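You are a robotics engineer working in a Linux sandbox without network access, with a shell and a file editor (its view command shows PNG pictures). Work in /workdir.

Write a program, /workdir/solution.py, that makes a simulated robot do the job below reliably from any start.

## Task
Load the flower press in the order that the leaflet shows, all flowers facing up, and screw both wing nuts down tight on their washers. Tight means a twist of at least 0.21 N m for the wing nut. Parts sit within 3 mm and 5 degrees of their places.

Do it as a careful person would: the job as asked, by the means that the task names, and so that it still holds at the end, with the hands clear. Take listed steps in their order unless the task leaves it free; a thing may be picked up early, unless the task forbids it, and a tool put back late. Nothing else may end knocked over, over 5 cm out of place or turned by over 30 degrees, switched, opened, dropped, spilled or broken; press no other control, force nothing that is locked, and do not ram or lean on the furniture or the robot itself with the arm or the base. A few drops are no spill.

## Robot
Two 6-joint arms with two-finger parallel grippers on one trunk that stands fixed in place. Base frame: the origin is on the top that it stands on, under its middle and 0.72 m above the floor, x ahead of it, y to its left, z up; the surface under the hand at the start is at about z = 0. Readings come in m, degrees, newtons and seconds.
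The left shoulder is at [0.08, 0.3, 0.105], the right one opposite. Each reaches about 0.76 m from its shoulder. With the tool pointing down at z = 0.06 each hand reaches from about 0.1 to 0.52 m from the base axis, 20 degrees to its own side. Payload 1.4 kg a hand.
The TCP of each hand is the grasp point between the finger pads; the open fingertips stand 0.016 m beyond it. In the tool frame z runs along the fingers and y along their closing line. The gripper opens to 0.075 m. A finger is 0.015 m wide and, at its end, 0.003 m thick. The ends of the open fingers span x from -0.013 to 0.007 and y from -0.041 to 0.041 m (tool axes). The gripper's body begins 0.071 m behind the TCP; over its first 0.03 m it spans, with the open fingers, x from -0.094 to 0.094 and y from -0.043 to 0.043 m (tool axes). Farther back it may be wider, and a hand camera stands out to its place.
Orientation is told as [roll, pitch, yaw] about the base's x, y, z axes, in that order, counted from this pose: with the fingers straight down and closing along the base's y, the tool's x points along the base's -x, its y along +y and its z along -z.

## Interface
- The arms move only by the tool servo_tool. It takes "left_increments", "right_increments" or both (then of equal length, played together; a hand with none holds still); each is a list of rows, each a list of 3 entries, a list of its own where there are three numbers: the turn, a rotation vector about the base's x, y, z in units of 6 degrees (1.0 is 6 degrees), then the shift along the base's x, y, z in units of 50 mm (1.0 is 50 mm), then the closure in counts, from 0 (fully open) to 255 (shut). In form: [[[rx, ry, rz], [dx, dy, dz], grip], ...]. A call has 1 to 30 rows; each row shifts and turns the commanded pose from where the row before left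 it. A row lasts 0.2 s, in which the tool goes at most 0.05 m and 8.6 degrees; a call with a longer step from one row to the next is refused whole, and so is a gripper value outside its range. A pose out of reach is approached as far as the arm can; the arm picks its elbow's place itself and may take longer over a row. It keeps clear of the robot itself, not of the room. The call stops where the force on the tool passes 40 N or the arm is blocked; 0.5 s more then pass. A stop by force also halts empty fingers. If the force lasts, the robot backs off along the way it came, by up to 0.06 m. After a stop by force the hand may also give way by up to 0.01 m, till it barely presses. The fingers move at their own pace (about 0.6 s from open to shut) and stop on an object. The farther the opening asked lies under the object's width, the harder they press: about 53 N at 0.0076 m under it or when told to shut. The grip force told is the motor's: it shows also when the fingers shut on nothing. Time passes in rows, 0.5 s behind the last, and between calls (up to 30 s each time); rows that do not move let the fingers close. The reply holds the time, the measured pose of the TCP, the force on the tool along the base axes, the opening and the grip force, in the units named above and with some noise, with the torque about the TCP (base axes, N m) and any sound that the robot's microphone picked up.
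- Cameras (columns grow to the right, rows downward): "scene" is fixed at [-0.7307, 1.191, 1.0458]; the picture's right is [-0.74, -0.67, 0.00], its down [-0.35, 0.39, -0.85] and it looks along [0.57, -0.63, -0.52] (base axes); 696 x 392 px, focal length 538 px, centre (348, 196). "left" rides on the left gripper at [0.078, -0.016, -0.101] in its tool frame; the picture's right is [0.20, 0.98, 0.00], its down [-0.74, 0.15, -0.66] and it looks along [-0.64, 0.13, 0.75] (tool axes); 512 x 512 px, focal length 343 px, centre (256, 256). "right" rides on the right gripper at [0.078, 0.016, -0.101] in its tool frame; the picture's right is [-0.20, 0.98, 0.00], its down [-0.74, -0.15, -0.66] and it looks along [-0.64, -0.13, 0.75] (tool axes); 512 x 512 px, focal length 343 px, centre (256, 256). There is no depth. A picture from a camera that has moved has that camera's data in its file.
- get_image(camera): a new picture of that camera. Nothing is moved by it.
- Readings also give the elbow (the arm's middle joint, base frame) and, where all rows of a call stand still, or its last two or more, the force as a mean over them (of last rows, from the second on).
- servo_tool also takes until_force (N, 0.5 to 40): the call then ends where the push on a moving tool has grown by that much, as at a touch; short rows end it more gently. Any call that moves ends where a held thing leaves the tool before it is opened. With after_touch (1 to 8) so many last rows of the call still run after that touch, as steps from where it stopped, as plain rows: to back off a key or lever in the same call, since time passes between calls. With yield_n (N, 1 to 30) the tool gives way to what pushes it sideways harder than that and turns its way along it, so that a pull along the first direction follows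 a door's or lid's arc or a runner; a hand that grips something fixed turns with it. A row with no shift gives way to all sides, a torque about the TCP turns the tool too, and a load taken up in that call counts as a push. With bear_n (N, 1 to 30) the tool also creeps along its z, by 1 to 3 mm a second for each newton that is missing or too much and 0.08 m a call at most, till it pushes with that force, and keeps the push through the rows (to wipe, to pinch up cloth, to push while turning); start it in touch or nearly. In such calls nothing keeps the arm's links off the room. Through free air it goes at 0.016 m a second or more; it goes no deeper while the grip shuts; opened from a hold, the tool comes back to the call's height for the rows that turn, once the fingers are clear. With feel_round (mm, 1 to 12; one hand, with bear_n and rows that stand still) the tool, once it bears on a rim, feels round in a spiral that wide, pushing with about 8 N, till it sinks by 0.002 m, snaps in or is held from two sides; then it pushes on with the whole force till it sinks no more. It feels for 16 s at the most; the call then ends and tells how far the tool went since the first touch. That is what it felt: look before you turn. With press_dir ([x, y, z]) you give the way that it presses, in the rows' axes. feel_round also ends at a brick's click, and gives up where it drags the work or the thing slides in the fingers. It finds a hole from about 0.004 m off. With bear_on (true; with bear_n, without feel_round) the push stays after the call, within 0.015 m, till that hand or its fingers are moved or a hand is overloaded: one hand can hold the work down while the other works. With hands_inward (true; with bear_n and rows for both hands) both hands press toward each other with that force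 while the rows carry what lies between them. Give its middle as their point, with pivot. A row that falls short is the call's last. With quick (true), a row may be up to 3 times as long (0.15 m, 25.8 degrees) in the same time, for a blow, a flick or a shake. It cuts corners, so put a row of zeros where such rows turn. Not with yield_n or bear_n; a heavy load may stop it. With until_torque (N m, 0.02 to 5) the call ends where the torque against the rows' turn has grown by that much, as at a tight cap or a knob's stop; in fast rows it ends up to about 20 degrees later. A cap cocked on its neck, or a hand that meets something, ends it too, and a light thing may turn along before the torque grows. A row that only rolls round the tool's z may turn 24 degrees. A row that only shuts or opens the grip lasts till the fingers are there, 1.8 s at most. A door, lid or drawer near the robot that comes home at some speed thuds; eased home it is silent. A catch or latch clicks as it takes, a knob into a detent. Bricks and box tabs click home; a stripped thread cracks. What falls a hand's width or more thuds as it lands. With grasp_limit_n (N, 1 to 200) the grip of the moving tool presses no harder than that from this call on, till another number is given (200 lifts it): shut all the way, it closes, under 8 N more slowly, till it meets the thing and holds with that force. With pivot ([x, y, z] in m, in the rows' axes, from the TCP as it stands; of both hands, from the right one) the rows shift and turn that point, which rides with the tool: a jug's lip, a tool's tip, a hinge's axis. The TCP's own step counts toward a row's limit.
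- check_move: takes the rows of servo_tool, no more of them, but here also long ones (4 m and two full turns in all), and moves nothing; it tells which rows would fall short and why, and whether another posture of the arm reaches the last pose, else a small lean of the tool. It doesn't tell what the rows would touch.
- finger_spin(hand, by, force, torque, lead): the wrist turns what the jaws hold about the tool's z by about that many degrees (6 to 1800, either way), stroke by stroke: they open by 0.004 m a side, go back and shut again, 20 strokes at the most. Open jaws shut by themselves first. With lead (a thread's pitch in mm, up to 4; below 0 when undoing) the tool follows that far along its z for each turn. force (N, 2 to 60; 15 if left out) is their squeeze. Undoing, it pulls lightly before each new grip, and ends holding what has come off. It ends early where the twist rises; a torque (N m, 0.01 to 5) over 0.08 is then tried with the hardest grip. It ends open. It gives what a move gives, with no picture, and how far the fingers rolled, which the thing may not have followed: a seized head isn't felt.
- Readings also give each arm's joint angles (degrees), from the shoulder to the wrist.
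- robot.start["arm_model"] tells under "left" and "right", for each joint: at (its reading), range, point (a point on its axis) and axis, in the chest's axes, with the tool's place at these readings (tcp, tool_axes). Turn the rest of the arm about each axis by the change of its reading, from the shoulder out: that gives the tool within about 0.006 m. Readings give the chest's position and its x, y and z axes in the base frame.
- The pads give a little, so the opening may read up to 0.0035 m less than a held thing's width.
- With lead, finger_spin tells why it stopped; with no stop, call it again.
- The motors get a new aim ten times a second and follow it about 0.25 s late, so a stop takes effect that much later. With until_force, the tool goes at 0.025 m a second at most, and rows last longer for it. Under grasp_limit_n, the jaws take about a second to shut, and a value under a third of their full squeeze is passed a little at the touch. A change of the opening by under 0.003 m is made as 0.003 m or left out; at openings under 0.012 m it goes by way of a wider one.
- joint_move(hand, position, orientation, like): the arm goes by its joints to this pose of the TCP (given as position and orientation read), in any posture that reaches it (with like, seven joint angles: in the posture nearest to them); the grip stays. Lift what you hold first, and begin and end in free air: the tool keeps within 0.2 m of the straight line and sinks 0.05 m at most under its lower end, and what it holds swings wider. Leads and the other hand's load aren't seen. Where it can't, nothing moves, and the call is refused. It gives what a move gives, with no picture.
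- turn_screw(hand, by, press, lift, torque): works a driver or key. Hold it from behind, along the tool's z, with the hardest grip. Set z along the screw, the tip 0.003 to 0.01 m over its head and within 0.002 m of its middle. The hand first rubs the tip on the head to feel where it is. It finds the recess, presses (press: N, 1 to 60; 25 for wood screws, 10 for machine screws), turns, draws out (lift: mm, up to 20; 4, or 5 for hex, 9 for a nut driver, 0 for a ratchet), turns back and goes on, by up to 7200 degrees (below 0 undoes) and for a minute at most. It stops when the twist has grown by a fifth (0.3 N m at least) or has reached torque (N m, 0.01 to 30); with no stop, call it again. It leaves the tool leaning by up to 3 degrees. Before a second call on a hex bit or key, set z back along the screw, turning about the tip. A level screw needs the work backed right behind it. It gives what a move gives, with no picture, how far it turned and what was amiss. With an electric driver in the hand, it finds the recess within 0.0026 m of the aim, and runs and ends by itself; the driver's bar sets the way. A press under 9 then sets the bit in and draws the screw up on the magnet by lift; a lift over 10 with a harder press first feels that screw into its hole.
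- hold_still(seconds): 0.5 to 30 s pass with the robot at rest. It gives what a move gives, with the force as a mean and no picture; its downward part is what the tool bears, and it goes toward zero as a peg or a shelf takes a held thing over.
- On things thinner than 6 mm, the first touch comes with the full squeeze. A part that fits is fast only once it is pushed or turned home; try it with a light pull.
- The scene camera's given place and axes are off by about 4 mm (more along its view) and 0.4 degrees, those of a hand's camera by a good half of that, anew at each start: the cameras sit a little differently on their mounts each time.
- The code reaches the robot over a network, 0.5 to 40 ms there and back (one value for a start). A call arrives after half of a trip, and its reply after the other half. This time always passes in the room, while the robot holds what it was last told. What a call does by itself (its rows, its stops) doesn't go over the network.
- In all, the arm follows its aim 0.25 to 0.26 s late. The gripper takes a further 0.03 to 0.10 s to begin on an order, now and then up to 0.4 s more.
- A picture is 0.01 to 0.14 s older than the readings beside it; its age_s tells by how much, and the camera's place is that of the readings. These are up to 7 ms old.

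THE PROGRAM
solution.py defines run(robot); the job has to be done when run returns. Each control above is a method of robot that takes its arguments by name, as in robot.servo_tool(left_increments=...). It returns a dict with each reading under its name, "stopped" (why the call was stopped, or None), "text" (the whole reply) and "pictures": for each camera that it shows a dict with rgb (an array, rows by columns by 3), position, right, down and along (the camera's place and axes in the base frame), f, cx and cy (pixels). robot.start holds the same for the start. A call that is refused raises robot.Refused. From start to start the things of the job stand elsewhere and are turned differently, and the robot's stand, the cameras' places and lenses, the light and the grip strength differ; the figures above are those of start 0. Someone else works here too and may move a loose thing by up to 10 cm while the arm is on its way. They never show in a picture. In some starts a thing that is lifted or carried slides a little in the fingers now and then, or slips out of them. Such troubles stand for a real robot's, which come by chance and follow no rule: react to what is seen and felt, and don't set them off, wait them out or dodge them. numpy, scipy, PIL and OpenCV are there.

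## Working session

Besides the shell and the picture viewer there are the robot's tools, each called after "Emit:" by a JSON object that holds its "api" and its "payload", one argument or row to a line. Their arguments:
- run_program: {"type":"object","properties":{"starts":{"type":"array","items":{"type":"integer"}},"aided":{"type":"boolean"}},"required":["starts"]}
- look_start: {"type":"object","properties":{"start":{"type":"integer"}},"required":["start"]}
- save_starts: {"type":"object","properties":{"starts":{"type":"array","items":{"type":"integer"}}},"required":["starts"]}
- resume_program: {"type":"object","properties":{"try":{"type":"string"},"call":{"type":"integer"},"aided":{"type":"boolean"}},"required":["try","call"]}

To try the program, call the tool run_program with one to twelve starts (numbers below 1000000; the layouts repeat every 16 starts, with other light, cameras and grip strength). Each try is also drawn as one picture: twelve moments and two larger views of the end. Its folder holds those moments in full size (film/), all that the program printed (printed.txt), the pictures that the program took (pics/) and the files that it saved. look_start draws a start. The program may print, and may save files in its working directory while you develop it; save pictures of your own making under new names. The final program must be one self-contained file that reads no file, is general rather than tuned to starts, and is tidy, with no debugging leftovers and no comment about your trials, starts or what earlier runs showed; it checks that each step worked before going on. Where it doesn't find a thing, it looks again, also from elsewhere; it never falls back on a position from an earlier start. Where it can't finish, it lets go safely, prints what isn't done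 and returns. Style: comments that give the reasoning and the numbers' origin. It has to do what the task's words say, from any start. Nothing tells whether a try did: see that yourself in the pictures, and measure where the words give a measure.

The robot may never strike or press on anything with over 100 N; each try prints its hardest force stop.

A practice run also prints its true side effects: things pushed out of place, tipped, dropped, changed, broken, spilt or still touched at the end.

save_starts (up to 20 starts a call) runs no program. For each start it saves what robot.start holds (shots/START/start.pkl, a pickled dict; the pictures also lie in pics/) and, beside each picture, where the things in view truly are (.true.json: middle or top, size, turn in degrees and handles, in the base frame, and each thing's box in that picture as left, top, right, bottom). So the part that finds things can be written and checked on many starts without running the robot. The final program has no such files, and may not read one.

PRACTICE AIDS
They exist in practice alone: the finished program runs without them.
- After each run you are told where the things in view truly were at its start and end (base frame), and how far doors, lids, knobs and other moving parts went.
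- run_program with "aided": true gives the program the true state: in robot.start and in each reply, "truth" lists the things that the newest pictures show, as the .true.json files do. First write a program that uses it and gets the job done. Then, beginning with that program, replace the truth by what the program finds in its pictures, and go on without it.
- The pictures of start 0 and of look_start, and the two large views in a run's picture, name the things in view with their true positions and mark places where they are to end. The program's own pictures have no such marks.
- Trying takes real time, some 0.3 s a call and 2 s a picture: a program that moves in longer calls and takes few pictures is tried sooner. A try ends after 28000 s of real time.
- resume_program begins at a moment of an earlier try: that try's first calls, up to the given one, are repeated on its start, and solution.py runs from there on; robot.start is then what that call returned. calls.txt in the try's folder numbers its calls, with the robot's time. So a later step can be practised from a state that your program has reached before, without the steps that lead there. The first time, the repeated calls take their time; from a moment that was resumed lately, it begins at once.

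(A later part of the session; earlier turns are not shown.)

```bash
cd /workdir/dev; wc -l p*.py; cat p7_press.py
```

```text
   115 p1_geom.py
   227 p2_view.py
   231 p3_shape.py
    60 p3r_read.py
   449 p4_arm.py
   209 p5_parts.py
   232 p5s_find.py
   466 p6_job.py
   542 p7_press.py
  2531 total


# ---------------------------------------------------------------------------
# The job
# ---------------------------------------------------------------------------

TRIES = 8                        # of each step
# From where the leaflet is read: x, y, z, yaw and pitch for the left arm, mirrored for the right.
READING = ((0.02, 0.20, 0.39, -30, 62), (0.00, 0.20, 0.39, -45, 62), (-0.03, 0.20, 0.35, -15, 70),
           (-0.03, 0.15, 0.35, -35, 70))

# The job asks for 0.21 N m. The twist is felt to about 0.05 N m, and the fingers stay on the wings up to 0.45.
TIGHT = 0.33
SQUEEZE_PER_TWIST = 40           # N per N m: the wings pry the fingers apart, which tells the twist a second time
FORK = 0.015                     # the fingers' opening beside the hub, which is 13.8 mm across
FORK_LAG = 31                    # degrees that they then turn before their edges meet the wings
STROKE = 195                     # degrees: half a turn of the nut, and a run-up
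PITCH = 1 * MM                   # of the thread
LOADED_TOP = 0.050               # of the lid on the whole stack


class Job(Workplace):
    def persist(self, what, step, done):
        """Repeats a step until a look shows that it has worked."""
        for _ in range(TRIES):
            try:
                step()
            except FAILURES as failure:
                self.recover(failure)
            if done():
                self.stray = None
                debug('DONE', what, self.main.reply['time_s'])
                return
        raise Trouble(f"{what} has failed {TRIES} times")

    def survey(self):
        for arm in (self.helper, self.main):
            for view in self.calibrate(arm):
                self.note(view, "pad", [RAIL_TOP + 3 * MM])
        view = self.stack_view = self.press_view()
        base = Fit(SHEET, shift(0, 0, BASE_TOP) @ self.press, [view], (0, 0, 1, 2 * MM, 2 * MM, 0), (8, 6, 4, 2.5))
        self.press = shift(0, 0, -BASE_TOP) @ base.pose
        self.measure_press(view)

    def read_order(self):
        """The layers as the leaflet shows them, from the bottom up."""
        for arm in (self.main, self.helper):
            self.use(arm).rise()
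            arm.swing(0)
            order = None
            for x, y, z, yaw, pitch in READING:
                goal = tool_pose((x, y * arm.side, z), yaw * arm.side, pitch)
                if order is None and arm.room(goal) > JOINT_MARGIN:
                    arm.move(goal)
                    order = read_leaflet(arm.look())
            arm.swing(0)
            if order:
                return order
        raise Trouble("the leaflet can't be read")

    # -- strips and washers --------------------------------------------------

    def enter_bolts(self, seat, depth):
        """Brings the held part, which is to end at seat(), onto the bolts until their tips are depth into it."""
        arm, part = self.main, self.main.load

        def at(height, off=np.eye(4)):
            rise = BOLT_TOP + height - carry(seat(), part.holes)[0, 2]
            return shift(0, 0, rise) @ off @ seat() @ inverse(part.in_hand)

        def entered():
            """How far the holes are beside the bolts, and how far each is below the tips, the near one first."""
            now = carry(self.track(arm), part.holes)
            debug('entered', (now - carry(seat(), part.holes))[:, :2].ravel() * 1e3, (now[:, 2] - BOLT_TOP) * 1e3)
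            return np.abs(now - carry(seat(), part.holes))[:, :2].max(), BOLT_TOP - now[:, 2]

        arm.travel(at(12 * MM))   # a strip that has tipped in the fingers hangs up to 9 mm lower
        askew = False
        for step in (0, 0, 1, -1, 1, -1):
            # The pictures tell least well the place along the press, and the far bolt's across it. So the later
            # tries go a millimetre along, or, if only the far hole was blocked, half a degree about the near one.
            off = turn(EZ, 0.5 * step, self.bolt(-1)) if askew else shift(0, step * MM * arm.side, 0)
            self.track(arm)
            arm.settle(at(2 * MM, off), carry(part.in_hand, part.holes), 0.6 * MM, 1.2 * MM)
            arm.move(at(-depth, off), 0.02)
            aside, below = entered()
            # Caught on a tip's taper, it needs a little more push. On a tip's flat it would only slide in the hand.
            if aside < (1.5 + abs(step)) * MM and -0.3 * MM < below.min() < depth / 2:
                arm.move(at(-depth - MM, off), 0.02)
                aside, below = entered()
            if aside < 3 * MM and below.min() > depth / 2:
                return
            askew = below[0] > depth / 2 > below[-1]
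            # The base may have shifted in its cradle, so the part is held aside for a new look at the bolts.
            arm.move(at(10 * MM), 0.03)
            arm.move(shift(-part.width / 2 - 0.018, 0, 0) @ at(10 * MM), 0.1)
            view = arm.look()
            view.clear &= ~grown(part.shape.mask(view, view.tool @ part.in_hand), 4)
            self.measure_press(view)
            arm.move(at(8 * MM), 0.1)
        raise Trouble(f"the {part.name} does not go onto the bolts")

    def slide_down(self, seat):
        """Lowers the held part along the bolts until the fingertips all but touch the stack, and lets go."""
        arm, part = self.main, self.main.load
        goal = seat @ inverse(part.in_hand)
        lowest = carry(goal, np.vstack(finger_shape(part.width, [(0, 2)]).pieces))[:, 2].min()
        gap, start = max(self.top - lowest, 0) + MM, arm.pose[2, 3] - goal[2, 3]
        # In one long move the hand would stray sideways by 2 mm, more than the holes' clearance.
        for height in np.linspace(start, gap, max(int((start - gap) / 0.012), 0) + 2)[1:]:
            arm.move(shift(0, 0, height) @ goal, 0.05)
        self.release(arm)

    def lies_on_stack(self, strip, seat, view):
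        """Whether a picture shows a strip's face and outline at seat, with both bolts standing out of it.
        Under glare the base's wood looks as smooth as a pad, so the top must also differ from what it was."""
        if same_face(view, self.stack_view, shift(0, 0, self.top) @ self.press):
            debug('placed', strip.name, 'same face')
            return False
        fit = Fit(strip.shape, seat, [view], [0.1, 0.1, 1, MM, MM, 0.2 * MM], (4, 2.5, 1.5))
        bolts = [self.fit_bolts(view, self.press, seat[2, 3], [side]).support for side in (-1, 1)]
        debug('placed', strip.name, sp(inverse(seat) @ fit.pose), round(fit.support, 2), print_on(view, fit.pose)[0], np.array(bolts))
        return fit.support > 0.36 and min(bolts) > 0.25 and print_on(view, fit.pose)[0] == strip.name

    def add_layer(self, name):
        model, let_go = Strip(name), False

        def seat():
            return shift(0, 0, self.top + model.thickness) @ self.press

        def step():
            nonlocal let_go
            let_go, strip = False, self.find(name)
            self.take(strip)
            if strip.in_hand[1, 1] < 0:   # it could only be taken the other way round
                strip.in_hand = strip.in_hand @ turn(EZ, 180)
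            # The tips' tapers catch a hole from 1.9 mm on the arm's side to 1.2 mm beyond: the aim is in between.
            self.enter_bolts(lambda: seat() @ shift(-0.4 * MM, 0, 0), 4.5 * MM)
            self.slide_down(seat())
            let_go = True

        def done():
            # One that has slipped out can have fallen onto both bolts only from right above them.
            if not let_go and np.linalg.norm((self.hint - seat()[:3, 3])[:2]) > 0.03:
                self.measure_press(self.press_view())
                return False
            for aside in (0, 0.04, -0.04)[:3 if let_go else 2]:
                view = self.press_view(aside)
                if self.lies_on_stack(model, seat(), view):
                    self.top, self.stack_view = self.top + model.thickness, view
                    self.measure_press(view)
                    return True
            if let_go:
                self.stray, self.hint = name, np.zeros(3)
            return False

        self.hint = np.zeros(3)
        self.persist(f"laying the {name}", step, done)
        self.left[name] -= 1

    def unhook(self, side):
        """If a washer leans on a bolt, it is laid on the mat, tipped far enough to fall flat there."""
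        washer, view = LeaningWasher(), self.look_at(self.bolt(side) + BOLT_TOP * EZ, height=CARRY_HEIGHT)
        if view is None:
            return
        lid = Relief([block(*self.bolt(side)[:2], 0.03, 0.03, self.top)])
        guesses = [washer.resting(shift(self.bolt(side)) @ turn(EZ, yaw) @ shift(off * MM, 0, 0) @ turn(EY, tilt), lid)
                   for tilt, off in washer.STANCES for yaw in range(0, 360, 20)]
        washer.seen(best_fit(washer.shape, guesses, [view], washer.spread, washer.reaches), view)
        debug('leaning', round(washer.support, 2), round(angle_between(washer.pose[:3, 2], EZ)), round(heading(washer.pose[:3, 2])), washer.pose[:3, 3] * 1e3)
        # It has 0.45 of support or more, a bare bolt about 0.3.
        if washer.support > 0.37 and self.move_part(self.main, washer, tipped=turn(washer.level, 25)):
            self.forget(washer)
            self.stray = washer.name

    def add_washer(self, side):
        model = Washer()

        def seat():
            return shift(self.bolt(side)[:2], self.top + model.thickness)

        def step():
            if np.linalg.norm((self.hint - self.bolt(side))[:2]) < 0.03 and self.doubted(seat()) < 3:
                self.mistaken.append(seat())
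                self.unhook(side)
            washer = self.find("washer")
            self.take(washer)
            held = tool_pose(np.zeros(3), -90 * self.main.side) @ washer.in_hand
            spun = turn(EZ, heading(held[:3, 0]))   # it is round, so it may stay as it lies in the hand
            self.enter_bolts(lambda: seat() @ spun, 3.5 * MM)
            self.slide_down(seat() @ spun)
            self.stray, self.hint = "washer", seat()[:3, 3]   # until it shows in its place

        def done():
            view = self.press_view()
            fit = Fit(Shape(WASHER.pieces), seat(), [view], [1, 1, 0, MM, MM, MM])
            debug('washer', sp(inverse(seat()) @ fit.pose), round(fit.support, 2))
            self.measure_press(view)
            model.pose = fit.pose
            return fit.support > 0.45 and apart(seat(), fit.pose) < 4 * MM

        self.turn_to(side)
        self.hint = self.bolt(side) - 0.1 * EX
        self.persist("putting a washer on", step, done)
        self.fitted.append(model)
        self.left["washer"] -= 1

    # -- wing nuts -----------------------------------------------------------

    def study(self, nut):
        """One picture leaves it open which way a nut lies, so it is looked at from two sides, or three."""
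        spot, views, relief = carry(nut.pose, HUB_HEIGHT * EZ), [], self.relief(loose=[])
        best = None
        while len(views) < 3 and (best is None or best.support < 0.5):
            view = self.look_at(spot, views, CARRY_HEIGHT)
            if view is None:
                break
            views.append(view)
            if len(views) > 1:
                found = [other for view in views for other in find_nuts(view, relief, spot[2], views, spot)
                         if not self.on_press(other)]
                again = nut.refit(views, nut.ROUGH)
                if again.support > 0.45:
                    found.append(Nut().seen(again, view))
                best = max(found, key=lambda other: other.support, default=best)
                debug('study', len(views), [(round(o.tilt), round(float(o.support), 2)) for o in found], sp((best or nut).pose)[3:], round((best or nut).wings))
        if best is None:
            self.mistaken.append(shift(spot))
            raise Lost(nut, "does not show where it was believed to be")
        nut.pose, nut.support, nut.sure = best.pose, best.support, True
        if nut.tilt < 20:
            nut.pose = shift(nut.pose[:3, 3]) @ turn(EZ, nut.wings)
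        resting = nut.resting(nut.pose, relief)
        debug('studied', round(nut.tilt), round(np.degrees(nut.pose[2, 0])), (resting - nut.pose)[2, 3] * 1e3)
        if apart(resting, nut.pose) < 2 * MM:
            nut.pose = resting

    def stand_up(self, arm, nut, side):
        """Has an arm set a lying nut down on the lid, where the main arm reaches it, on the rim of its seat
        and as nearly upright as the hand can hold it there. Returns whether it found a way to."""
        def tipped(spot, tilt, yaw):
            rim = HUB_RADIUS * abs(np.sin(np.radians(tilt)))
            return shift(spot[:2], self.top + rim + 0.5 * MM) @ turn(EZ, yaw) @ turn(EX, tilt)

        nut.grip = self.choose(arm, nut, nut.useful_grips(nut.pose))
        if nut.grip is None:
            return False
        relief = self.relief(without=nut)
        in_hand = inverse(nut.grip.tool(relief)) @ nut.pose
        spots = [self.bolt(share * side) for share in (0.45, 0, -0.45)]
        spots = spots[:1] + [spot for spot in spots[1:] if self.main.distance(spot) < UPRIGHT_REACH - 0.02]
        # Where a nut was lost from sight, it may still stand.
        spots = [spot for spot in spots if not self.doubted(shift(spot))] or spots
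        way = min((1, -1), key=lambda way: (tipped(spots[0], 30 * way, 0) @ inverse(in_hand))[2, 2])
        yaws = sorted(range(-180, 180, 15), key=lambda yaw: abs(wrap(yaw - nut.wings)))
        places = [tipped(spot, tilt * way, yaw) for tilt in range(15, 41, 5) for spot in spots for yaw in yaws]
        place = self.first_place(arm, nut, in_hand, places, relief)
        if place is None:
            return False
        debug('upright at', round(angle_between(place[:3, 2], EZ)), round(tool_yaw(place @ inverse(in_hand))), place[:2, 3] * 1e3)
        self.pick(arm, nut.grip)
        better = self.first_place(arm, nut, nut.in_hand, [place] + places, relief)   # as it has come to lie in the hand
        self.lay(arm, place if better is None else better)
        nut.pose = shift(nut.pose[:2, 3], self.top) @ turn(EZ, nut.wings)
        return True

    def bring_nut_nearer(self, nut):
        """Has either arm move a nut to a place from which the main arm can take it by the wings,
        even if it falls 8 mm and 12 degrees off."""
        def suits(place):
            middle, tilt = carry(place, HUB_HEIGHT * EZ), 0 if nut.tilt < 20 else Nut.TILTS[0]
            wings = heading(np.cross(EZ, place[:3, 2]) if tilt else place[:3, 0])
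            poses = (nut.resting(shift(middle) @ turn(EZ, wings + 12 * by) @ shift(0, 8 * MM * off, 0)
                                 @ turn(EX, tilt) @ shift(0, 0, -HUB_HEIGHT), relief)
                     for by, off in ((0, 0), (-1, -1), (1, 1), (-1, 1), (1, -1)))
            return all(self.suits_main(nut.useful_grips(pose), pose, relief) for pose in poses)

        relief = self.relief(without=nut, loose=self.known("wing nut"), top=LOADED_TOP)   # as it will be by then
        if not any(self.move_part(arm, nut, suits) for arm in self.nearest(nut.pose[:3, 3])):
            self.mistaken.append(nut.pose)
            raise Lost(nut, "lies where neither hand gets at it")

    def make_room(self):
        """The stack would hem in a nut that lies close beside the press, so such a one is moved beforehand."""
        self.hint = -0.1 * EX
        self.search("wing nut", 2)
        self.loose = [part for part in self.loose if part.sure]
        for nut in self.known("wing nut"):
            try:
                if (np.abs(carry(inverse(self.press), nut.pose[:3, 3])[:2]) < [0.15, 0.075]).all():
                    self.study(nut)
                    if not any(self.choose(arm, nut, nut.useful_grips(nut.pose), LOADED_TOP, [4 * MM])
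                               for arm in self.nearest(nut.pose[:3, 3])):
                        self.bring_nut_nearer(nut)
            except Trouble as trouble:
                self.recover(trouble)
        self.loose = [part for part in self.loose if not isinstance(part, Nut) or part.support > 0.5]
        self.stray, self.mistaken = None, []

    def take_nut(self, side):
        """Ends with a nut upright between the fingers. The nuts lie on their sides, and the hand can't
        lean far enough to take one like that and screw it on, so it is first stood up on the lid."""
        for _ in range(5):
            nut = self.find("wing nut")
            self.study(nut)
            if nut.tilt < 20:
                grip = self.choose(self.main, nut, nut.useful_grips(nut.pose))
                if grip:
                    self.pick(self.main, grip)
                    return nut
            elif any(self.stand_up(arm, nut, side) for arm in self.nearest(nut.pose[:3, 3])):
                continue
            self.bring_nut_nearer(nut)
        raise Trouble("the wing nut does not come to stand upright")

    def fork(self, side, height, yaw):
        """The hand over a nut whose seat is at height, with the fingers' edges equally far from the bolt."""
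        return tool_pose([*self.bolt(side)[:2], height + 3.5 * MM + TIP], yaw) @ shift(3 * MM, 0, 0)

    def stroke_start(self, side):
        """The yaw from which the wrist can make a whole stroke, with the camera on the robot's side."""
        def possible(start):
            return all(self.main.room(self.fork(side, height, start - back)) > JOINT_MARGIN + 2
                       for back in (0, STROKE / 2, STROKE + 12) for height in (BOLT_TOP + 0.01, self.top))

        start = next(filter(possible, sorted(range(0, 210, 3), key=lambda start: abs(start - STROKE / 2))), None)
        if start is None:
            raise Trouble("the wrist has too little room at the bolt")
        return start

    def stroke(self, poses, start, degrees, **options):
        """Turns clockwise through poses(yaw), 7.4 degrees a row after a gentle first one."""
        turns = np.linspace(min(3.5, degrees / 3), degrees, max(int(np.ceil((degrees - 3.5) / 7.4)) + 1, 3))
        return self.main.follow([poses(start - turned) for turned in [*turns, degrees]], **options)

    def seen_on_bolt(self, side, nut, stands):
        """Whether the nut shows squarely on the bolt from these poses of the hand. With its axis known, one
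        picture tells its height. Two also tell the axis, which shifts as the base turns in its cradle."""
        def best_of(heights, yaws, offsets):
            guesses = [shift(self.bolt(side)[:2] + off[:2], height) @ turn(EZ, yaw)
                       for off in offsets for height in heights for yaw in yaws]
            return best_fit(NUT, guesses, views, (0, 0, 8, play, play, MM), (6, 4, 2.5, 1.5), 0.5)

        views, play, middle, fits = [], 1.5 * MM if len(stands) > 1 else 0.2 * MM, np.zeros((1, 3)), []
        self.main.aim_opening(MAX_OPENING)
        for stand in stands:
            self.main.travel(stand)
            views.append(self.main.look())
        if nut.pose is not None:
            yaws = nut.wings + np.array([0, -8, 8])
            fits.append(best_of(nut.pose[2, 3] + np.array([0, -MM, MM]), yaws, middle))
            if fits[0].support < 0.4 and len(views) > 1:
                around = np.vstack([ring(radius * MM, 0, count=8) for radius in (2.5, 5)])
                fits.append(best_of([nut.pose[2, 3]], yaws, around))
        if max((fit.support for fit in fits), default=0) < 0.4:
            fits.append(best_of(np.linspace(self.top + WASHER_THICKNESS, BOLT_TOP, 4), range(0, 180, 12), middle))
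        best = max(fits, key=lambda fit: fit.support)
        # A bare bolt has up to 0.26 of support and no brass. A nut has 0.3 and a quarter at least, in deep shadow.
        brass = max(Brass(view, best.pose[2, 3] + HUB_HEIGHT).share(best.pose) for view in views)
        along, across, _ = carry(inverse(self.press), best.pose[:3, 3]) - side * HOLE_SPAN * EX
        debug('on bolt', round(best.pose[2, 3] * 1e3, 1), round(heading(best.pose[:3, 0])), [round(float(f.support), 2) for f in fits], 'expected', nut.pose is not None and (round(nut.pose[2, 3] * 1e3, 1), round(nut.wings)), round(brass, 2), np.array([along, across]) * 1e3)
        if best.support < (0.25 if brass > 0.12 else 0.4):
            return False
        # The pictures tell a place to about a millimetre, so near the one that was expected they count by half.
        lower = 0 if nut.pose is None else best.pose[2, 3] - nut.pose[2, 3]
        nut.pose = shift(0, 0, -lower / 2 * (abs(lower) < 2.5 * MM)) @ best.pose
        share = 0.5 if np.hypot(along, across) < 1.5 * MM else 1
        self.press = (self.press @ shift(share * along, share * across / 2, 0)
                      @ turn(EZ, np.degrees(side * share * across / (2 * HOLE_SPAN))))
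        return True

    def start_thread(self, side, start):
        """Sets an upright nut on a bolt's tip and gives it half a turn under a light push."""
        def at(height, yaw=start):
            wings = heading((tool_pose(np.zeros(3), yaw) @ nut.in_hand)[:3, 0])
            return shift(self.bolt(side)[:2], BOLT_TOP + height) @ turn(EZ, wings) @ inverse(nut.in_hand)

        arm, nut = self.main, self.take_nut(side)
        # Brass shows poorly against the lid's wood, so its place in the hand is measured over the mat.
        arm.travel(tool_pose((0, 0.16 * arm.side, CARRY_HEIGHT), start - 90))
        self.track(arm)
        arm.travel(at(0.012) @ shift(-0.012, 0, 0))   # a little aside, so that it does not hide the bolt
        self.measure_press(arm.look(), side)
        arm.move(at(6 * MM), 0.05)
        arm.settle(at(1.5 * MM), carry(nut.in_hand, nut.holes), 0.5 * MM, MM)
        # It sinks 1.5 mm onto the tapered tip. The arm is soft: aiming 4 mm lower pushes with about 10 N.
        for height in (-1.5 * MM, -4 * MM):
            arm.move(at(height), 0.02)
        debug('on tip', (carry(arm.pose @ nut.in_hand, np.zeros(3)) - self.bolt(side)) * 1e3, arm.force)
        self.stroke(lambda yaw: at(-5.5 * MM, yaw), start, 180)
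        debug('turned', (carry(arm.pose @ nut.in_hand, np.zeros(3)) - self.bolt(side)) * 1e3, arm.force, arm.torque)
        arm.move(arm.pose, 0.02)
        nut.pose, arm.load = arm.pose @ nut.in_hand, None
        arm.set_opening(MAX_OPENING)
        return nut

    def twist(self):
        """What the wrist's motors feel about the upright, in N m, friction included."""
        self.main.send([self.main.aim] * 2)
        return self.main.torque[2]

    def tighten(self, side, nut, yaw, end, felt):
        """Goes on with a stroke in small steps until the twist is TIGHT or the hold gives. Returns its last yaw."""
        def poses(yaw):
            return self.fork(side, self.top + WASHER_THICKNESS, yaw)

        arm, peak, sink = self.main, 0, 0
        while True:
            by_wrist = np.mean(felt[-2:]) - np.median(nut.free_twists or [0.11])
            twist, off = (by_wrist + arm.squeeze / SQUEEZE_PER_TWIST) / 2, (arm.pose - poses(yaw))[:3, 3]
            debug('  twist', round(yaw), round(by_wrist, 2), arm.squeeze, arm.opening, off * 1e3)
            # Off the bolt's axis both readings mislead. A hand that climbs, or a twist that falls, is about to slip.
            if twist > 0.15 and (np.linalg.norm(off[:2]) > 3 * MM or off[2] > 2.5 * MM) or twist < peak - 0.08:
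                return yaw
            nut.tight = twist > TIGHT
            if nut.tight or yaw < end - 8 or arm.opening > FORK + 4.5 * MM:
                return yaw
            # A finger's slanted back rides up on its wing, so the hand aims lower by as much.
            peak, sink = max(peak, twist), np.clip(sink + off[2] / 2, 0, 3 * MM)
            self.stroke(lambda yaw: shift(0, 0, -sink) @ poses(yaw), yaw, 4)
            felt, yaw = felt + [self.twist()], yaw - 4

    def fork_stroke(self, side, nut, start):
        """Gripping the wing tips, the fingers slip at 0.3 N m. So they straddle the hub like a fork and
        push the wings round with their edges, for half a turn or until the nut is tight."""
        def poses(yaw):
            return self.fork(side, max(nut.pose[2, 3] - PITCH / 4, self.top + WASHER_THICKNESS), yaw)

        def first_yaw():
            # Closing 15 degrees short of the wings, the fingers can't press on a nut that is already tight.
            return min(start, start + 8 - (start + 8 - (nut.wings - FORK_LAG + 15)) % 180)

        arm, end = self.main, start - STROKE
        opposite = max((start, end), key=lambda yaw: abs(yaw - first_yaw()))
        if not self.seen_on_bolt(side, nut, [poses(opposite), poses(first_yaw())]) and not nut.threaded:
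            raise Lost(nut, "is not on its bolt")
        if abs(wrap(first_yaw() - tool_yaw(arm.pose))) > 20:
            return
        yaw = first = first_yaw()
        arm.settle(poses(first), [[0, side * 0.01, TIP] for side in (-1, 1)], level=0.9 * MM, tries=4)
        blocked = arm.set_opening(FORK, grasp_limit_n=HARDEST)
        debug('forked', arm.opening, arm.squeeze, blocked)
        if not blocked and arm.opening < FORK + 3 * MM and arm.squeeze < 8:
            stopped = self.stroke(poses, first, first - end, until_torque=0.15)
            felt, yaw = [self.twist()], first + wrap(tool_yaw(arm.pose) - first + 100) - 100
            debug('stroke', round(first), round(yaw), stopped, arm.torque, arm.squeeze, arm.opening, arm.force)
            if stopped or arm.squeeze > 0.08 * SQUEEZE_PER_TWIST:
                yaw = self.tighten(side, nut, yaw, end, felt)
            else:
                nut.free_twists += felt
        turned = max(wrap(nut.wings - FORK_LAG - first + 15, 180) - 15 + first - yaw, 0)
        nut.pose = nut.pose @ shift(0, 0, -PITCH * turned / 360) @ turn(EZ, -turned)
        arm.set_opening(MAX_OPENING)

    def screw_down(self, side, nut, start):
        """It has 5 mm of thread to go: ten strokes, and two or three to tighten."""
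        for _ in range(20):
            self.fork_stroke(side, nut, start)
            if nut.tight and nut.pose[2, 3] > self.top + WASHER_THICKNESS + 3 * MM:
                nut.tight = False
                raise Trouble("the wing nut sticks before it is down on its washer")
            if nut.tight:
                return
        raise Trouble("the wing nut does not come tight")

    def add_nut(self, side):
        def step():
            nonlocal nut
            self.use(self.main)
            if not nut.threaded and not self.seen_on_bolt(side, nut, [self.fork(side, BOLT_TOP + 0.01, start)]):
                nut = self.start_thread(side, start)
            self.screw_down(side, nut, start)

        self.turn_to(side)
        nut, start = Nut(), self.stroke_start(side)
        debug('start', self.main.hand, start)
        self.hint = self.bolt(side) * 0.5 - 0.11 * EX
        self.persist("screwing a wing nut on", step, lambda: nut.tight)
        self.fitted.append(nut)
        self.left["wing nut"] -= 1
        return nut

    def prove_nut(self, side, nut):
        """Tries a nut once more with a fresh hold. Drawing the second one down may have eased the first."""
        self.turn_to(side)
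        self.use(self.main)
        nut.tight = False
        self.persist("tightening a wing nut again", lambda: self.screw_down(side, nut, self.stroke_start(side)),
                     lambda: nut.tight)

    def work(self):
        self.survey()
        order = self.read_order()
        self.make_room()
        checkpoint(self, 'read')
        for name in order:
            self.add_layer(name)
        checkpoint(self, 'lid')
        for side in (-1, 1):
            self.add_washer(side)
        checkpoint(self, 'washers')
        first = self.add_nut(1)
        checkpoint(self, 'nut')
        self.prove_nut(-1, self.add_nut(-1))
        self.prove_nut(1, first)

    def withdraw(self):
        """Leaves both hands empty, raised and away from the press."""
        for arm in sorted(self.arms, key=lambda arm: arm is not self.active):
            for step in (self.put_down, self.open_hand, self.park):
                try:
                    step(arm)
                except Trouble as trouble:
                    print(f"While the {arm.hand} arm withdrew, {trouble}.")

    def put_down(self, arm):
        """With no free place for a held part, it is lowered to just above what lies under it."""
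        if arm.load:
            part, relief = arm.load, self.relief()
            place = part.resting(arm.pose @ part.in_hand, relief, 2 * MM)
            arm.move(self.hand_for(part, place, part.in_hand, relief), 0.05)

    @staticmethod
    def open_hand(arm):
        arm.load = None
        arm.set_opening(MAX_OPENING)


def run(robot):
    job = None
    try:
        job = Job(robot)
        job.work()
        print("The press is loaded as the leaflet shows, and both wing nuts are tight.")
    except FAILURES as failure:
        print(f"Not finished: {failure}.")
        if job is None:
            print("Nothing has been fitted.")
        elif any(job.left.values()):
            print("Still to be fitted:", ", ".join(f"{count} x {name}" for name, count in job.left.items() if count))
    if job:
        job.withdraw()
```

```bash
cd /workdir/dev; sed -n 1,466p p6_job.py
```

```text
# ---------------------------------------------------------------------------
# The workplace: what is where, and taking and laying down any part
# ---------------------------------------------------------------------------

# Where an arm first looks at the mat: x, y, z, yaw and pitch for the left one, mirrored for the right.
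# The postures differ widely, so that each joint's error shows, and together they cover the arm's racks.
TOUR = ((-0.04, 0.10, 0.12, -45, 10), (-0.05, 0.20, 0.13, -5, 10), (-0.06, 0.33, 0.13, -10, 10),
        (-0.04, 0.27, 0.11, -60, 10), (-0.07, 0.24, 0.11, 25, 15), (0.00, 0.14, 0.11, -95, 10),
        (-0.04, 0.15, 0.10, -130, 0), (-0.02, 0.38, 0.11, -40, 20))
TABLE_EDGE = (MAT_HALF[0], 0.145)   # x and z: the raised table with the leaflet begins right behind the mat
WRIST_MIDDLE, WRIST_RADIUS = (-0.044, 0, -0.166), 0.095   # in the tool's frame; the radius takes in its motors
STRIPS = {"pad": 4, **dict.fromkeys(BLOTTERS, 1), "lid": 1}   # how many of each the kit has


class Workplace:
    def __init__(self, robot):
        mat = find_mat(View(robot.start["pictures"]["scene"]))
        if mat is None:
            mat = find_mat(View(robot.get_image(camera="scene")["pictures"]["scene"]))
        if mat is None:
            raise Trouble("the mat with the press does not show")
        self.arms = [Arm(robot, hand, mat) for hand in ("left", "right")]
        # The nearer arm works at the press. The other one brings it what it can't reach.
        self.main, self.helper = self.arms[::1 if mat[1, 3] >= 0 else -1]
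        self.active = None
        self.press = turn(EZ, -90 * self.main.side)   # x along it, away from the main arm
        self.top = BASE_TOP          # of the stack
        self.stack_view = None       # the picture in which it was last found right
        self.fitted = []             # the washers and nuts that are on the bolts
        self.loose = []              # the parts that lie about, as far as they are known
        self.left = dict(STRIPS, **{"washer": 2, "wing nut": 2})   # how many are still to be fitted
        self.hint = np.zeros(3)      # where a part was last lost
        self.stray = None            # its name, until it has been looked for
        self.mistaken = []           # poses at which a closer look found nothing

    # -- room ----------------------------------------------------------------

    def use(self, arm):
        """Only one arm works at a time. The other waits, swung outward."""
        if arm is not self.active:
            self.park(self.arms[arm is self.arms[0]])
            self.active = arm
        return arm

    def turn_to(self, side):
        """Washers and nuts need an upright hand, so each bolt is served by the nearer arm."""
        self.main, self.helper = sorted(self.arms, key=lambda arm: arm.distance(self.bolt(side)))

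    def nearest(self, spot):
        """The arms by their distance from a spot. Changing arms is worth 0.1 m."""
        return sorted(self.arms, key=lambda arm: arm.distance(spot) - 0.1 * (arm is self.active))

    @staticmethod
    def park(arm):
        if arm.fixes:
            arm.rise()
        arm.swing(45)

    def relief(self, without=None, loose=None, top=None):
        """What stands on the table, or would with these loose parts and this height of the stack.
        The hand itself never goes over the raised table."""
        loose = self.loose if loose is None else loose
        things = [block(0, 0, *MAT_HALF, MAT_TOP), block(TABLE_EDGE[0] + 0.3, 0, 0.3, 0.7, 1.0)]
        things += [block(x, y, 0.003, 0.023, RAIL_TOP) for x in (-0.055, 0.055) for y in RAIL_ROWS]
        things += [ring(5 * MM, PEDESTAL_TOP) + [x, y, 0] for x, y in PEDESTALS]
        things += [carry(self.press, points) for points in (
            block(0, 0, 0.106, 0.034, BASE_TOP), block(0, 0, HALF_LENGTH, 0.028, top or self.top),
            ring(3 * MM, BOLT_TOP, -HOLE_SPAN), ring(3 * MM, BOLT_TOP, HOLE_SPAN))]
        # The robot's own mast, in three steps, and each arm's foot, with a berth for the hand's body, on its plate.
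        own = [ring(0.052, 0.047), ring(0.045, 0.093), ring(0.030, 1.0)]
        own += [points + arm.kin.points[0] * [1, 1, 0] for arm in self.arms for points in (
            ring(0.045, 0.15), block(0, 0, 0.025, 0.115, 0.05), block(0, 0, 0.04, 0.1, 0.005))]
        base = max(self.arms, key=lambda arm: len(arm.fixes)).base
        things += [carry(base, points) for points in own]
        return Relief(things + [part.corners() for part in self.fitted + loose if part is not without])

    @staticmethod
    def fits(arm, tool, hand, relief, margin=JOINT_MARGIN):
        """Whether the hand gets down to a pose, clear of its joints' ends and of things."""
        if tool is None or any(apart(tool, pose) < 0.03 for pose in arm.barred):
            return False
        if np.linalg.norm(np.maximum((carry(tool, WRIST_MIDDLE)[::2] - TABLE_EDGE) * [-1, 1], 0)) < WRIST_RADIUS:
            return False
        if arm.room(tool) < margin:
            return False
        way = arm.way_up(tool)[::-1] + [tool]
        passed = [between(a, b, share) for a, b in zip(way, way[1:]) for share in (0, 0.25, 0.5, 0.75, 1)]
        return (min(relief.clearance(pose, hand) for pose in passed) > -0.1 * MM
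                and min(arm.room(pose) for pose in way) > margin)

    def can_go(self, arm, tool, hand, relief):
        """Likewise, and clear of the robot itself."""
        return self.fits(arm, tool, hand, relief) and self.use(arm).follows(arm.way_up(tool)[::-1] + [tool])

    # -- looking -------------------------------------------------------------

    def calibrate(self, arm):
        """Looks at the mat from each posture of the tour, and again until the arm's model has twice
        foretold where the grid would show to a third of a square. Returns the pictures."""
        views, foretold, relief = [], 0, self.relief()
        self.use(arm)
        for count, (x, y, z, yaw, pitch) in enumerate(TOUR * 2):
            if foretold >= 2 and count >= len(TOUR):
                break
            goal = tool_pose((x, y * arm.side, z), yaw * arm.side, pitch)
            if self.can_go(arm, goal, OPEN_HAND, relief):
                arm.move(goal)
                view = arm.look(afresh=foretold < 2)
                if view.surprise is not None:
                    foretold += len(arm.fixes) > 2 and np.linalg.norm(view.surprise[3:]) < GRID / 3
                    views.append(view)
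        if foretold < 2:
            raise Trouble(f"the {arm.hand} camera does not find its place over the mat")
        return views

    def look_at(self, spot, unlike=(), height=CARRY_HEIGHT + 5 * MM):
        """A picture of a spot from as near as may be, not from the side of the pictures in unlike."""
        relief = self.relief()
        for arm in self.nearest(spot):
            options = []
            for yaw in range(-180, 180, 30):
                # The spot shows above the fingers or, if need be, off to one side or between them.
                for right, down, cost in ((0, -0.42, 0), (-0.37, -0.4, 70), (0.37, -0.4, 70), (0, -0.12, 110)):
                    tool = tool_pose((0, 0, height), yaw, 10)
                    camera = tool @ arm.camera
                    ray = camera[:3, :3] @ [right, down, 1]
                    tool = shift((spot - camera[:3, 3] - ray * (spot[2] - camera[2, 3]) / ray[2])) @ tool
                    if arm.distance(tool[:3, 3]) > FOLDED_REACH and all(
                            angle_between(ray * [1, 1, 0], (spot - view.eye) * [1, 1, 0]) > 55 for view in unlike):
                        options.append((cost + abs(wrap(yaw - tool_yaw(arm.pose))) / 2, tool))
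            for _, tool in sorted(options, key=lambda option: option[0]):
                if self.can_go(arm, tool, OPEN_HAND, relief):
                    arm.aim_opening(MAX_OPENING)
                    arm.travel(tool)
                    view = arm.look()
                    for part in self.fitted:   # or it might be taken for a loose one that lies farther off
                        view.clear &= ~grown(part.shape.mask(view, part.pose), 5)
                    return view
        return None

    def on_press(self, part):
        """Whether a sighting is of something that has been fitted, or of the press's own base.
        A loose strip can hang on one bolt by a hole. It can't hang on both, or be pierced elsewhere."""
        if not isinstance(part, Strip):
            x, y, z = np.abs(carry(inverse(self.press), part.corners().mean(0)))
            return (x < 0.108 and y < 0.036 and z < self.top
                    or any(other.name == part.name and other.is_at(part.pose) for other in self.fitted))
        normal, holes = part.pose[:3, 2], 0
        for side in (-1, 1):
            height = (part.pose[:3, 3] - self.bolt(side)) @ normal / normal[2]
            x, y, _ = np.abs(carry(inverse(part.pose), self.bolt(side) + height * EZ))
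            if height < BOLT_TOP - 6 * MM and x < HALF_LENGTH and y < part.width / 2:
                holes += 1 if np.hypot(x - HOLE_SPAN, y) < 6 * MM else 2
        return holes > 1

    def note(self, view, name, heights):
        """Adds what a picture shows of one kind of part to what is known. The better sighting counts."""
        finder = {"washer": find_washers, "wing nut": find_nuts}.get(name, find_strips)
        relief = self.relief(loose=[])
        for part in (part for height in heights for part in finder(view, relief, height)):
            same = [other for other in self.loose if other.name == part.name and (
                other.is_at(part.pose) or STRIPS.get(part.name) == 1) or type(other) is type(part) and apart(
                other.pose, part.pose) < 8 * MM]
            debug('note', part.name, sp(part.pose), round(part.support, 2), round(part.merit), len(same), self.on_press(part))
            if self.left[part.name] and not self.on_press(part) and all(
                    (part.sure, part.merit) > (other.sure, other.merit) for other in same):
                self.loose = [other for other in self.loose if other not in same] + [part]

    def doubted(self, pose):
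        return sum(np.linalg.norm(pose[:2, 3] - other[:2, 3]) < 0.012 for other in self.mistaken)

    def known(self, name):
        """The loose parts of a name: the likeliest first, then those nearest to where one was last."""
        return sorted((part for part in self.loose if part.name == name), key=lambda part: (
            2 * self.doubted(part.pose) + (part.support < 0.5 or not part.sure),
            np.linalg.norm(part.pose[:2, 3] - self.hint[:2])))

    def search(self, name, count):
        """Looks over the table until count parts of a name are known: outward from where a part was last,
        first the near spots, these again from another side, then likewise the far ones."""
        xs = (-0.03, -0.16) if name in STRIPS else (-0.11, -0.21, 0.04)
        spots = sorted(((x, y, 0.01) for x in xs for y in np.arange(-0.45, 0.46, 0.15)),
                       key=lambda spot: np.linalg.norm(spot - self.hint))
        near, far, earlier = [(*self.hint[:2], 0.01)] + spots[:4], spots[4:], {}
        for spot in near * 2 + far * 2:
            if sum(part.sure and not self.doubted(part.pose) for part in self.known(name)) >= count:
                break
            view = self.look_at(np.array(spot), earlier.get(spot, ()), 0.125 if name in STRIPS else 0.105)
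            if view is not None:
                earlier[spot] = [view]
                # What fell near the press may lie on top of it.
                on_stack = np.linalg.norm(spot) < 0.2 and self.top > 0.025
                self.note(view, name, [0.014, self.top + 4 * MM] if on_stack else [0.014])

    def find(self, name):
        """A loose part of this name. One that has gone astray is looked for first: it may lie on others."""
        stray, self.stray = self.stray, None
        if stray:
            self.search(stray, min(len(self.known(stray)) + 1, self.left[stray]))
        if stray != name:
            self.search(name, 1)
        if not self.known(name):
            raise Trouble(f"no {name} is to be found")
        return self.known(name)[0]

    def forget(self, part):
        self.loose = [other for other in self.loose if other is not part]
        self.hint = part.pose[:3, 3]

    @staticmethod
    def fit_bolts(view, guess, foot, sides, reaches=(6, 4, 3, 2, 1.5)):
        """The press's pose, fitted to what shows of its bolts above the height foot. It takes both to tell its yaw."""
        spread = [0, 0, 0.5 * (len(sides) - 1), 1.5 * MM, 1.5 * MM, 0]
        return Fit(bolts_shape(foot + MM, sides), guess, [view], spread, reaches,
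                   ignore=lambda points, pixels, view: ~view.shows(pixels) | (points[:, 2] < foot + 1.5 * MM))

    def measure_press(self, view, only=None):
        """The base has a millimetre or two of play in its cradle, so the bolts, or only the one on a side,
        are measured again and again. The far bolt is 8 pixels wide, and a glint on it could pass for its edge.
        So it is sought close to where the near one puts it, with the yaw halfway back to the cradle's."""
        foot = self.top + 2 * MM * bool(self.fitted)
        if only:
            fit = self.fit_bolts(view, self.press, foot, [only])
        else:
            near = min((-1, 1), key=lambda side: np.linalg.norm(self.bolt(side) - view.eye))
            guess = self.press @ turn(EZ, -wrap(heading(self.press[:3, 0]) - 90, 180) / 2)
            fit = self.fit_bolts(view, self.fit_bolts(view, guess, foot, [near]).pose, foot, (-1, 1), (2, 1.5, 1.5))
        debug('press', sp(fit.pose), round(fit.support, 2), [(carry(fit.pose, [s * HOLE_SPAN, 0, 0]) - self.bolt(s))[:2] * 1e3 for s in (-1, 1)])
        if fit.support > 0.4:
            self.press = fit.pose

    def bolt(self, side):
        return carry(self.press, [side * HOLE_SPAN, 0, 0])

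    def press_view(self, aside=0.0):
        """A picture along the press, with both bolts in it."""
        arm = self.use(self.main)
        arm.aim_opening(max(arm.opening, 0.06))   # or the fingers would hide the nearer one
        arm.travel(tool_pose((aside / 4, 0.05 * arm.side, 0.1), (300 * aside - 90) * arm.side, 10))
        return arm.look()

    # -- taking and laying down ----------------------------------------------

    def choose(self, arm, part, grips, top=None, slacks=(2 * MM, 0)):
        """The first of these grips that the arm can make, or None. Those come first that leave the fingers
        room even if the part turns out to lie a little off."""
        relief, grips = self.relief(without=part, top=top), list(grips)
        for slack in slacks:
            for grip in grips:
                if (all(grip.tool(relief, shift(off) @ part.pose) is not None for off in ring(slack, 0, count=4))
                        and self.can_go(arm, grip.tool(relief), grip.hand, relief)):
                    debug('grip', arm.hand, part.name, grip.exact, grip.pitch, grip.roll, round(tool_yaw(grip.tool(relief))), grip.tool(relief)[:3, 3] * 1e3, round(arm.room(grip.tool(relief))), slack)
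                    return grip
        return None

    def straddle(self, arm, grip):
        """Brings the open fingers down beside a part. Someone may move it meanwhile, so it is looked at
        from just above, and again when the fingers are down."""
        part, relief = grip.part, self.relief(without=grip.part)
        self.use(arm).aim_opening(grip.opening)
        goal, down = grip.tool(relief), False
        for _ in range(8):
            # Fingertips that rub on the table can't be steered, so they touch it only at the very end.
            lift = max(2.5 * MM - relief.clearance(goal, grip.hand), 0) if down else HOVER
            if down:
                arm.move(shift(0, 0, lift) @ goal, 0.05)
                arm.settle(shift(0, 0, lift) @ goal, level=MM, height=0.6 * MM, tries=5)
            else:
                arm.travel(shift(0, 0, lift) @ goal)
            view = arm.look()
            fit = Fit(part.shape, part.pose, [view], part.spread, part.reaches) if down else part.refit([view])
            if relief.hides(part.corners().mean(0), view.eye):   # behind the stack: the earlier sighting has to do
                debug('hidden')
                fit.pose, fit.support = part.pose, part.support
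            debug('down' if down else 'hover', part.name, sp(fit.pose), round(fit.support, 2), show(twist_between(part.pose, fit.pose)), show(twist_between(shift(0, 0, lift) @ goal, arm.pose)), arm.force)
            if down:
                down = fit.support > 0.6 * part.support and np.linalg.norm((fit.pose - part.pose)[:3, 3]) < 4 * MM
                if down and np.linalg.norm((arm.pose - goal)[:2, 3]) < 1.8 * MM:
                    # A washer or a lying nut offers a millimetre or two to grip,
                    # so the fingertips are set on what it lies on, with 7 to 10 N.
                    low = isinstance(part, Washer) or isinstance(part, Nut) and part.tilt > 20
                    touch = low and relief.clearance(goal, grip.tips) < 0.2 * MM
                    if lift > 0.5 * MM:
                        arm.move(shift(0, 0, -2 * MM * touch) @ goal, 0.03)
                    return
                continue
            if (fit.support < min(0.35, 0.7 * part.support)
                    or isinstance(part, Strip) and not is_strip(part.name, view, fit)):
                self.mistaken.append(part.pose)
                raise Lost(part, "is not where it was seen")
            # Two fits of the same part differ by up to 0.7 mm, which must not rule out the grip that was chosen.
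            before, goal = goal, grip.tool(relief, part.seen(fit, view).pose, 0.7 * MM)
            if goal is None:
                raise Lost(part, "lies with no room for the fingers")
            down = apart(before, goal) < 8 * MM
        raise Trouble(f"the fingers don't get beside the {part.name}")

    def pick(self, arm, grip):
        """Grips a part and lifts it."""
        part = grip.part
        self.straddle(arm, grip)
        arm.set_opening(0, grasp_limit_n=grip.squeeze)
        if not grip.exact:   # a light grip may only be wedged on a slanted face; a hard one seats the part
            arm.send([arm.aim] * 2, grasp_limit_n=HARDEST)
        debug('closed', arm.opening, arm.squeeze, arm.force)
        if not (arm.holds and grip.widths[0] < arm.opening < grip.widths[1]):
            arm.set_opening(grip.opening)
            raise Lost(part, f"was missed by the {arm.hand} hand")
        part.in_hand = inverse(arm.pose) @ part.pose
        if grip.exact:
            # While it still rests on something, its height is known, and so its place in the hand shows best.
            view = arm.look()
            fit = Fit(part.shape, part.pose, [view], [0.5, 0.5, part.spread[2], 2 * MM, 2 * MM, 0.3 * MM], part.reaches)
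            debug('gripped', sp(inverse(part.pose) @ fit.pose), round(fit.support, 2), sp(inverse(view.tool) @ fit.pose))
            part.in_hand, part.support = inverse(view.tool) @ fit.pose, fit.support
        arm.load, part.grip = part, grip
        self.forget(part)
        arm.rise()

    def track(self, arm, needed=True):
        """Measures afresh how the part lies in the hand, since it may have slid. Returns its true pose."""
        part, view = arm.load, arm.look()
        guess = view.tool @ part.in_hand
        fit = Fit(part.shape, guess, [view], [0.3] * 3 + [0.2 * MM] * 3, (2.5, 1.5))
        # What slips mostly turns about the line between the fingertips.
        pivot, line = carry(view.tool, (TIP - 4 * MM) * EZ), view.tool[:3, 1]
        guesses = [shift(z * MM * view.tool[:3, 2] + x * MM * view.tool[:3, 0]) @ turn(line, tilt, pivot) @ guess
                   for tilt in (0, -4, 4, -9, 9, -15, 15) for x, z in ((0, 0), (0, 3), (-5, 0), (5, 0))]
        loose = best_fit(part.shape, guesses, [view], part.slip, (8, 6, 4, 2.5, 1.5), 0.52, axes=guess[:3, :3])
        debug('track', sp(loose.pose), 'slip', sp(inverse(guess) @ loose.pose), round(loose.support, 2), round(fit.support, 2))
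        # A slip along the line of sight would show only in a small part's size, which the light falsifies as much.
        moved = np.abs(view.project(carry(loose.pose, part.holes)) - view.project(carry(fit.pose, part.holes))).max()
        debug('   moved', round(moved, 1))
        if loose.support > fit.support + 0.05 and moved > 1.5:
            fit = loose
        if fit.support > min(0.33, 0.75 * part.support):   # a washer that mirrors the dark hand shows poorly
            part.in_hand = inverse(view.tool) @ fit.pose
        elif needed:
            raise Trouble(f"the {part.name} does not show in the {arm.hand} hand")
        return view.tool @ part.in_hand

    def release(self, arm):
        part, arm.load = arm.load, None
        arm.set_opening(part.grip.opening)
        arm.rise()

    @staticmethod
    def hand_for(part, place, in_hand, relief, fall=0.04):
        """The hand's pose for letting a part go at a place. It stays higher, by up to fall,
        if the fingers reach farther down than the part."""
        goal = place @ inverse(in_hand)
        return shift(0, 0, np.clip(-relief.clearance(goal, part.grip.hand), 0, fall)) @ goal

    def first_place(self, arm, part, in_hand, places, relief, fall=0.0):
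        """The first of these poses of a part to which the arm can bring it, or None."""
        return next((place for place in places if self.can_go(
            arm, self.hand_for(part, place, in_hand, relief, fall), part.grip.hand, relief)), None)

    def lay(self, arm, place):
        """Sets the held part down at a pose."""
        part, relief = arm.load, self.relief()
        arm.travel(shift(0, 0, HOVER) @ self.hand_for(part, place, part.in_hand, relief))
        if isinstance(part, Strip):
            self.track(arm, needed=False)
        goal = self.hand_for(part, place, part.in_hand, relief)
        arm.move(shift(0, 0, 4 * MM) @ goal, 0.05)
        arm.move(goal, 0.03)
        arm.settle(goal, level=2 * MM, height=0.8 * MM, tries=3)
        part.pose, part.support = place, 1.0
        self.loose.append(part)
        self.hint = place[:3, 3]
        self.release(arm)

    def free_places(self, part, pose):
        """Poses in which a part that lay at pose could be laid down, the nearest to the press first:
        level on an empty rack for a strip, else as it lay, turned any way, on a bare part of the mat."""
        relief = self.relief(without=None if isinstance(part, Strip) else part)   # a strip is to change its rack
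        if isinstance(part, Strip):
            ways = sorted((np.eye(4), turn(EZ, 180)), key=lambda way: angle_between(way[:3, 0], pose[:3, 0]))
            # A little farther from the press than the racks' middles, so that a finger fits in between.
            places = [shift(0, row + 3 * MM * np.sign(row), RAIL_TOP + part.thickness) @ way
                      for way in ways for row in sorted(RAIL_ROWS, key=abs)]
            return [shift(0, 0, MM) @ place for place in places
                    if part.resting(place, relief)[2, 3] < place[2, 3] + MM]
        spots = sorted(((x, y, 0) for x in (-0.085, 0, 0.08) for y in np.arange(-0.28, 0.281, 0.035)),
                       key=lambda spot: np.hypot(spot[0] + 0.05, spot[1]))
        disc = np.vstack([ring(radius * MM, 0) for radius in range(0, 27, 3)])
        spots = [spot for spot in spots if relief.under(disc + spot).max() < MAT_TOP + MM]
        if isinstance(part, Washer):   # failing these, the middle of the lid, which both arms reach
            spots.append(self.press[:3, 3])
        return (part.resting(shift(spot) @ turn(EZ, yaw) @ shift(-pose[:3, 3]) @ pose, relief, MM)
                for spot in spots for yaw in sorted(range(-180, 180, 30), key=abs))

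    def move_part(self, arm, part, suits=None, tipped=np.eye(4)):
        """Has an arm lay a part down at a free place that suits, as it lay or tipped.
        Returns whether it found a way to."""
        grip = self.choose(arm, part, part.grips())
        if grip is None:
            return False
        relief, part.grip = self.relief(without=part), grip
        places = (place for place in self.free_places(part, tipped @ part.pose) if suits is None or suits(place))
        place = self.first_place(arm, part, inverse(grip.tool(relief)) @ part.pose, places, relief)
        if place is None:
            return False
        debug('move to', sp(place))
        self.pick(arm, grip)
        self.lay(arm, place)
        return True

    def suits_main(self, grips, place, relief):
        """Whether the main arm could take a part from a place by one of these grips, with room to spare."""
        return any(self.fits(self.main, grip.tool(relief, place), grip.hand, relief, 2 * JOINT_MARGIN)
                   for grip in grips)

    def clear_away(self, strip):
        """Moves a strip that is in the way to an empty rack."""
        if not any(self.move_part(arm, strip) for arm in (self.main, self.helper)):
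            raise Lost(strip, "is in the way, and neither hand gets at it")

    def take(self, part):
        """Takes a strip or a washer with the main arm. If it can't get at it, the other arm brings it nearer."""
        def suits(place):
            return self.suits_main(usual, place, self.relief(without=part))

        for other in [other for other in self.loose if isinstance(other, Strip) and other is not part]:
            if other.lies_on(part.pose) or other.lies_on(self.press):
                self.clear_away(other)
        grips = part.grips()
        usual = grips[:len(grips) // 2]
        grip = self.choose(self.main, part, usual)
        if grip is None:
            if not self.move_part(self.helper, part, suits):
                # The only racks that both arms reach may be taken by strips that are needed later.
                nearest = sorted((other for other in self.loose if isinstance(other, Strip)
                                  and other.pose[1, 3] * self.main.side < 0), key=lambda other: abs(other.pose[1, 3]))
                if nearest and nearest[0] is not part and self.move_part(
                        self.main, nearest[0], lambda place: place[1, 3] * self.main.side > 0):
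                    self.move_part(self.helper, part, suits)
            grip = self.choose(self.main, part, part.grips())
        if grip is None:
            raise Lost(part, "lies where neither hand gets at it")
        self.pick(self.main, grip)

    def recover(self, trouble):
        """After a failed step: nothing in the hands, and the working arm up and out of the way."""
        print(f"Trying again: {trouble}.")
        debug('RECOVER', trouble)
        if isinstance(trouble, Lost):
            self.forget(trouble.part)
            self.stray = trouble.part.name
        arm = self.active
        try:
            if arm.squeeze > 1.0 and not arm.load:
                arm.set_opening(arm.opening + FINGER_ROOM)
            arm.rise()
            if arm.load:
                part = arm.load
                places = self.free_places(part, arm.pose @ part.in_hand)
                place = self.first_place(arm, part, part.in_hand, places, self.relief(), 0.03)
                if place is None:
                    raise Trouble(f"there is no place for the {part.name}")
                self.lay(arm, place)
        except Lost as lost:
            self.recover(lost)
```

```bash
cd /workdir; python3 - <<'E'
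from PIL import Image, ImageDraw
ids=[289,291,296,301,303,309,314,317,320,324,332,335,337,341,344,346]
S=Image.new('RGB',(4*400,4*400))
for i,n in enumerate(ids):
    im=Image.open(f'runs/062_start235/pics/{n}_left.png').convert('RGB').resize((400,400))
    ImageDraw.Draw(im).text((5,5),str(n),fill=(255,0,0))
    S.paste(im,((i%4)*400,(i//4)*400))
S.save('/tmp/s.png')
E
sed -n 280,385p runs/062_start235/calls.txt | cut -c1-130
```

```text
280 328.6 s get_image
281 329.9 s servo_tool
282 330.9 s servo_tool
283 330.9 s get_image
284 331.9 s servo_tool
285 333.9 s servo_tool
286 333.9 s get_image
287 335.4 s servo_tool
288 338.6 s servo_tool
289 339.5 s servo_tool
290 339.5 s get_image
291 340.9 s servo_tool
292 341.8 s servo_tool
293 342.7 s servo_tool
294 343.6 s servo_tool
295 344.6 s servo_tool
296 346.1 s servo_tool
297 346.1 s get_image
298 347.7 s servo_tool
299 349.2 s servo_tool
300 349.2 s get_image
301 350.8 s servo_tool
302 350.8 s get_image
303 352.0 s servo_tool
304 352.9 s servo_tool
305 354.4 s servo_tool
306 354.4 s get_image
307 356.2 s servo_tool
308 357.7 s servo_tool
309 357.7 s get_image
310 359.3 s servo_tool
311 359.3 s get_image
312 360.5 s servo_tool
313 361.4 s servo_tool
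314 362.3 s servo_tool
315 363.2 s servo_tool
316 364.1 s servo_tool
317 365.1 s servo_tool
318 366.0 s servo_tool
319 366.9 s servo_tool
320 367.8 s servo_tool
321 368.7 s servo_tool
322 369.6 s servo_tool
323 370.6 s servo_tool
324 372.1 s servo_tool
325 372.1 s get_image
326 373.9 s servo_tool
327 375.4 s servo_tool
328 375.4 s get_image
329 377.0 s servo_tool
330 377.0 s get_image
331 378.6 s servo_tool
332 379.5 s servo_tool
333 380.4 s servo_tool
334 381.3 s servo_tool
335 382.2 s servo_tool
336 383.2 s servo_tool
337 384.1 s servo_tool
338 385.0 s servo_tool
339 385.9 s servo_tool
340 386.8 s servo_tool
341 387.9 s servo_tool
342 388.8 s servo_tool
343 390.1 s servo_tool
344 390.1 s get_image
345 391.2 s servo_tool
346 392.2 s servo_tool
347 393.5 s servo_tool
348 394.6 s servo_tool
349 396.6 s servo_tool
350 398.4 s servo_tool
351 399.4 s servo_tool
352 404.3 s servo_tool
353 405.2 s servo_tool
```

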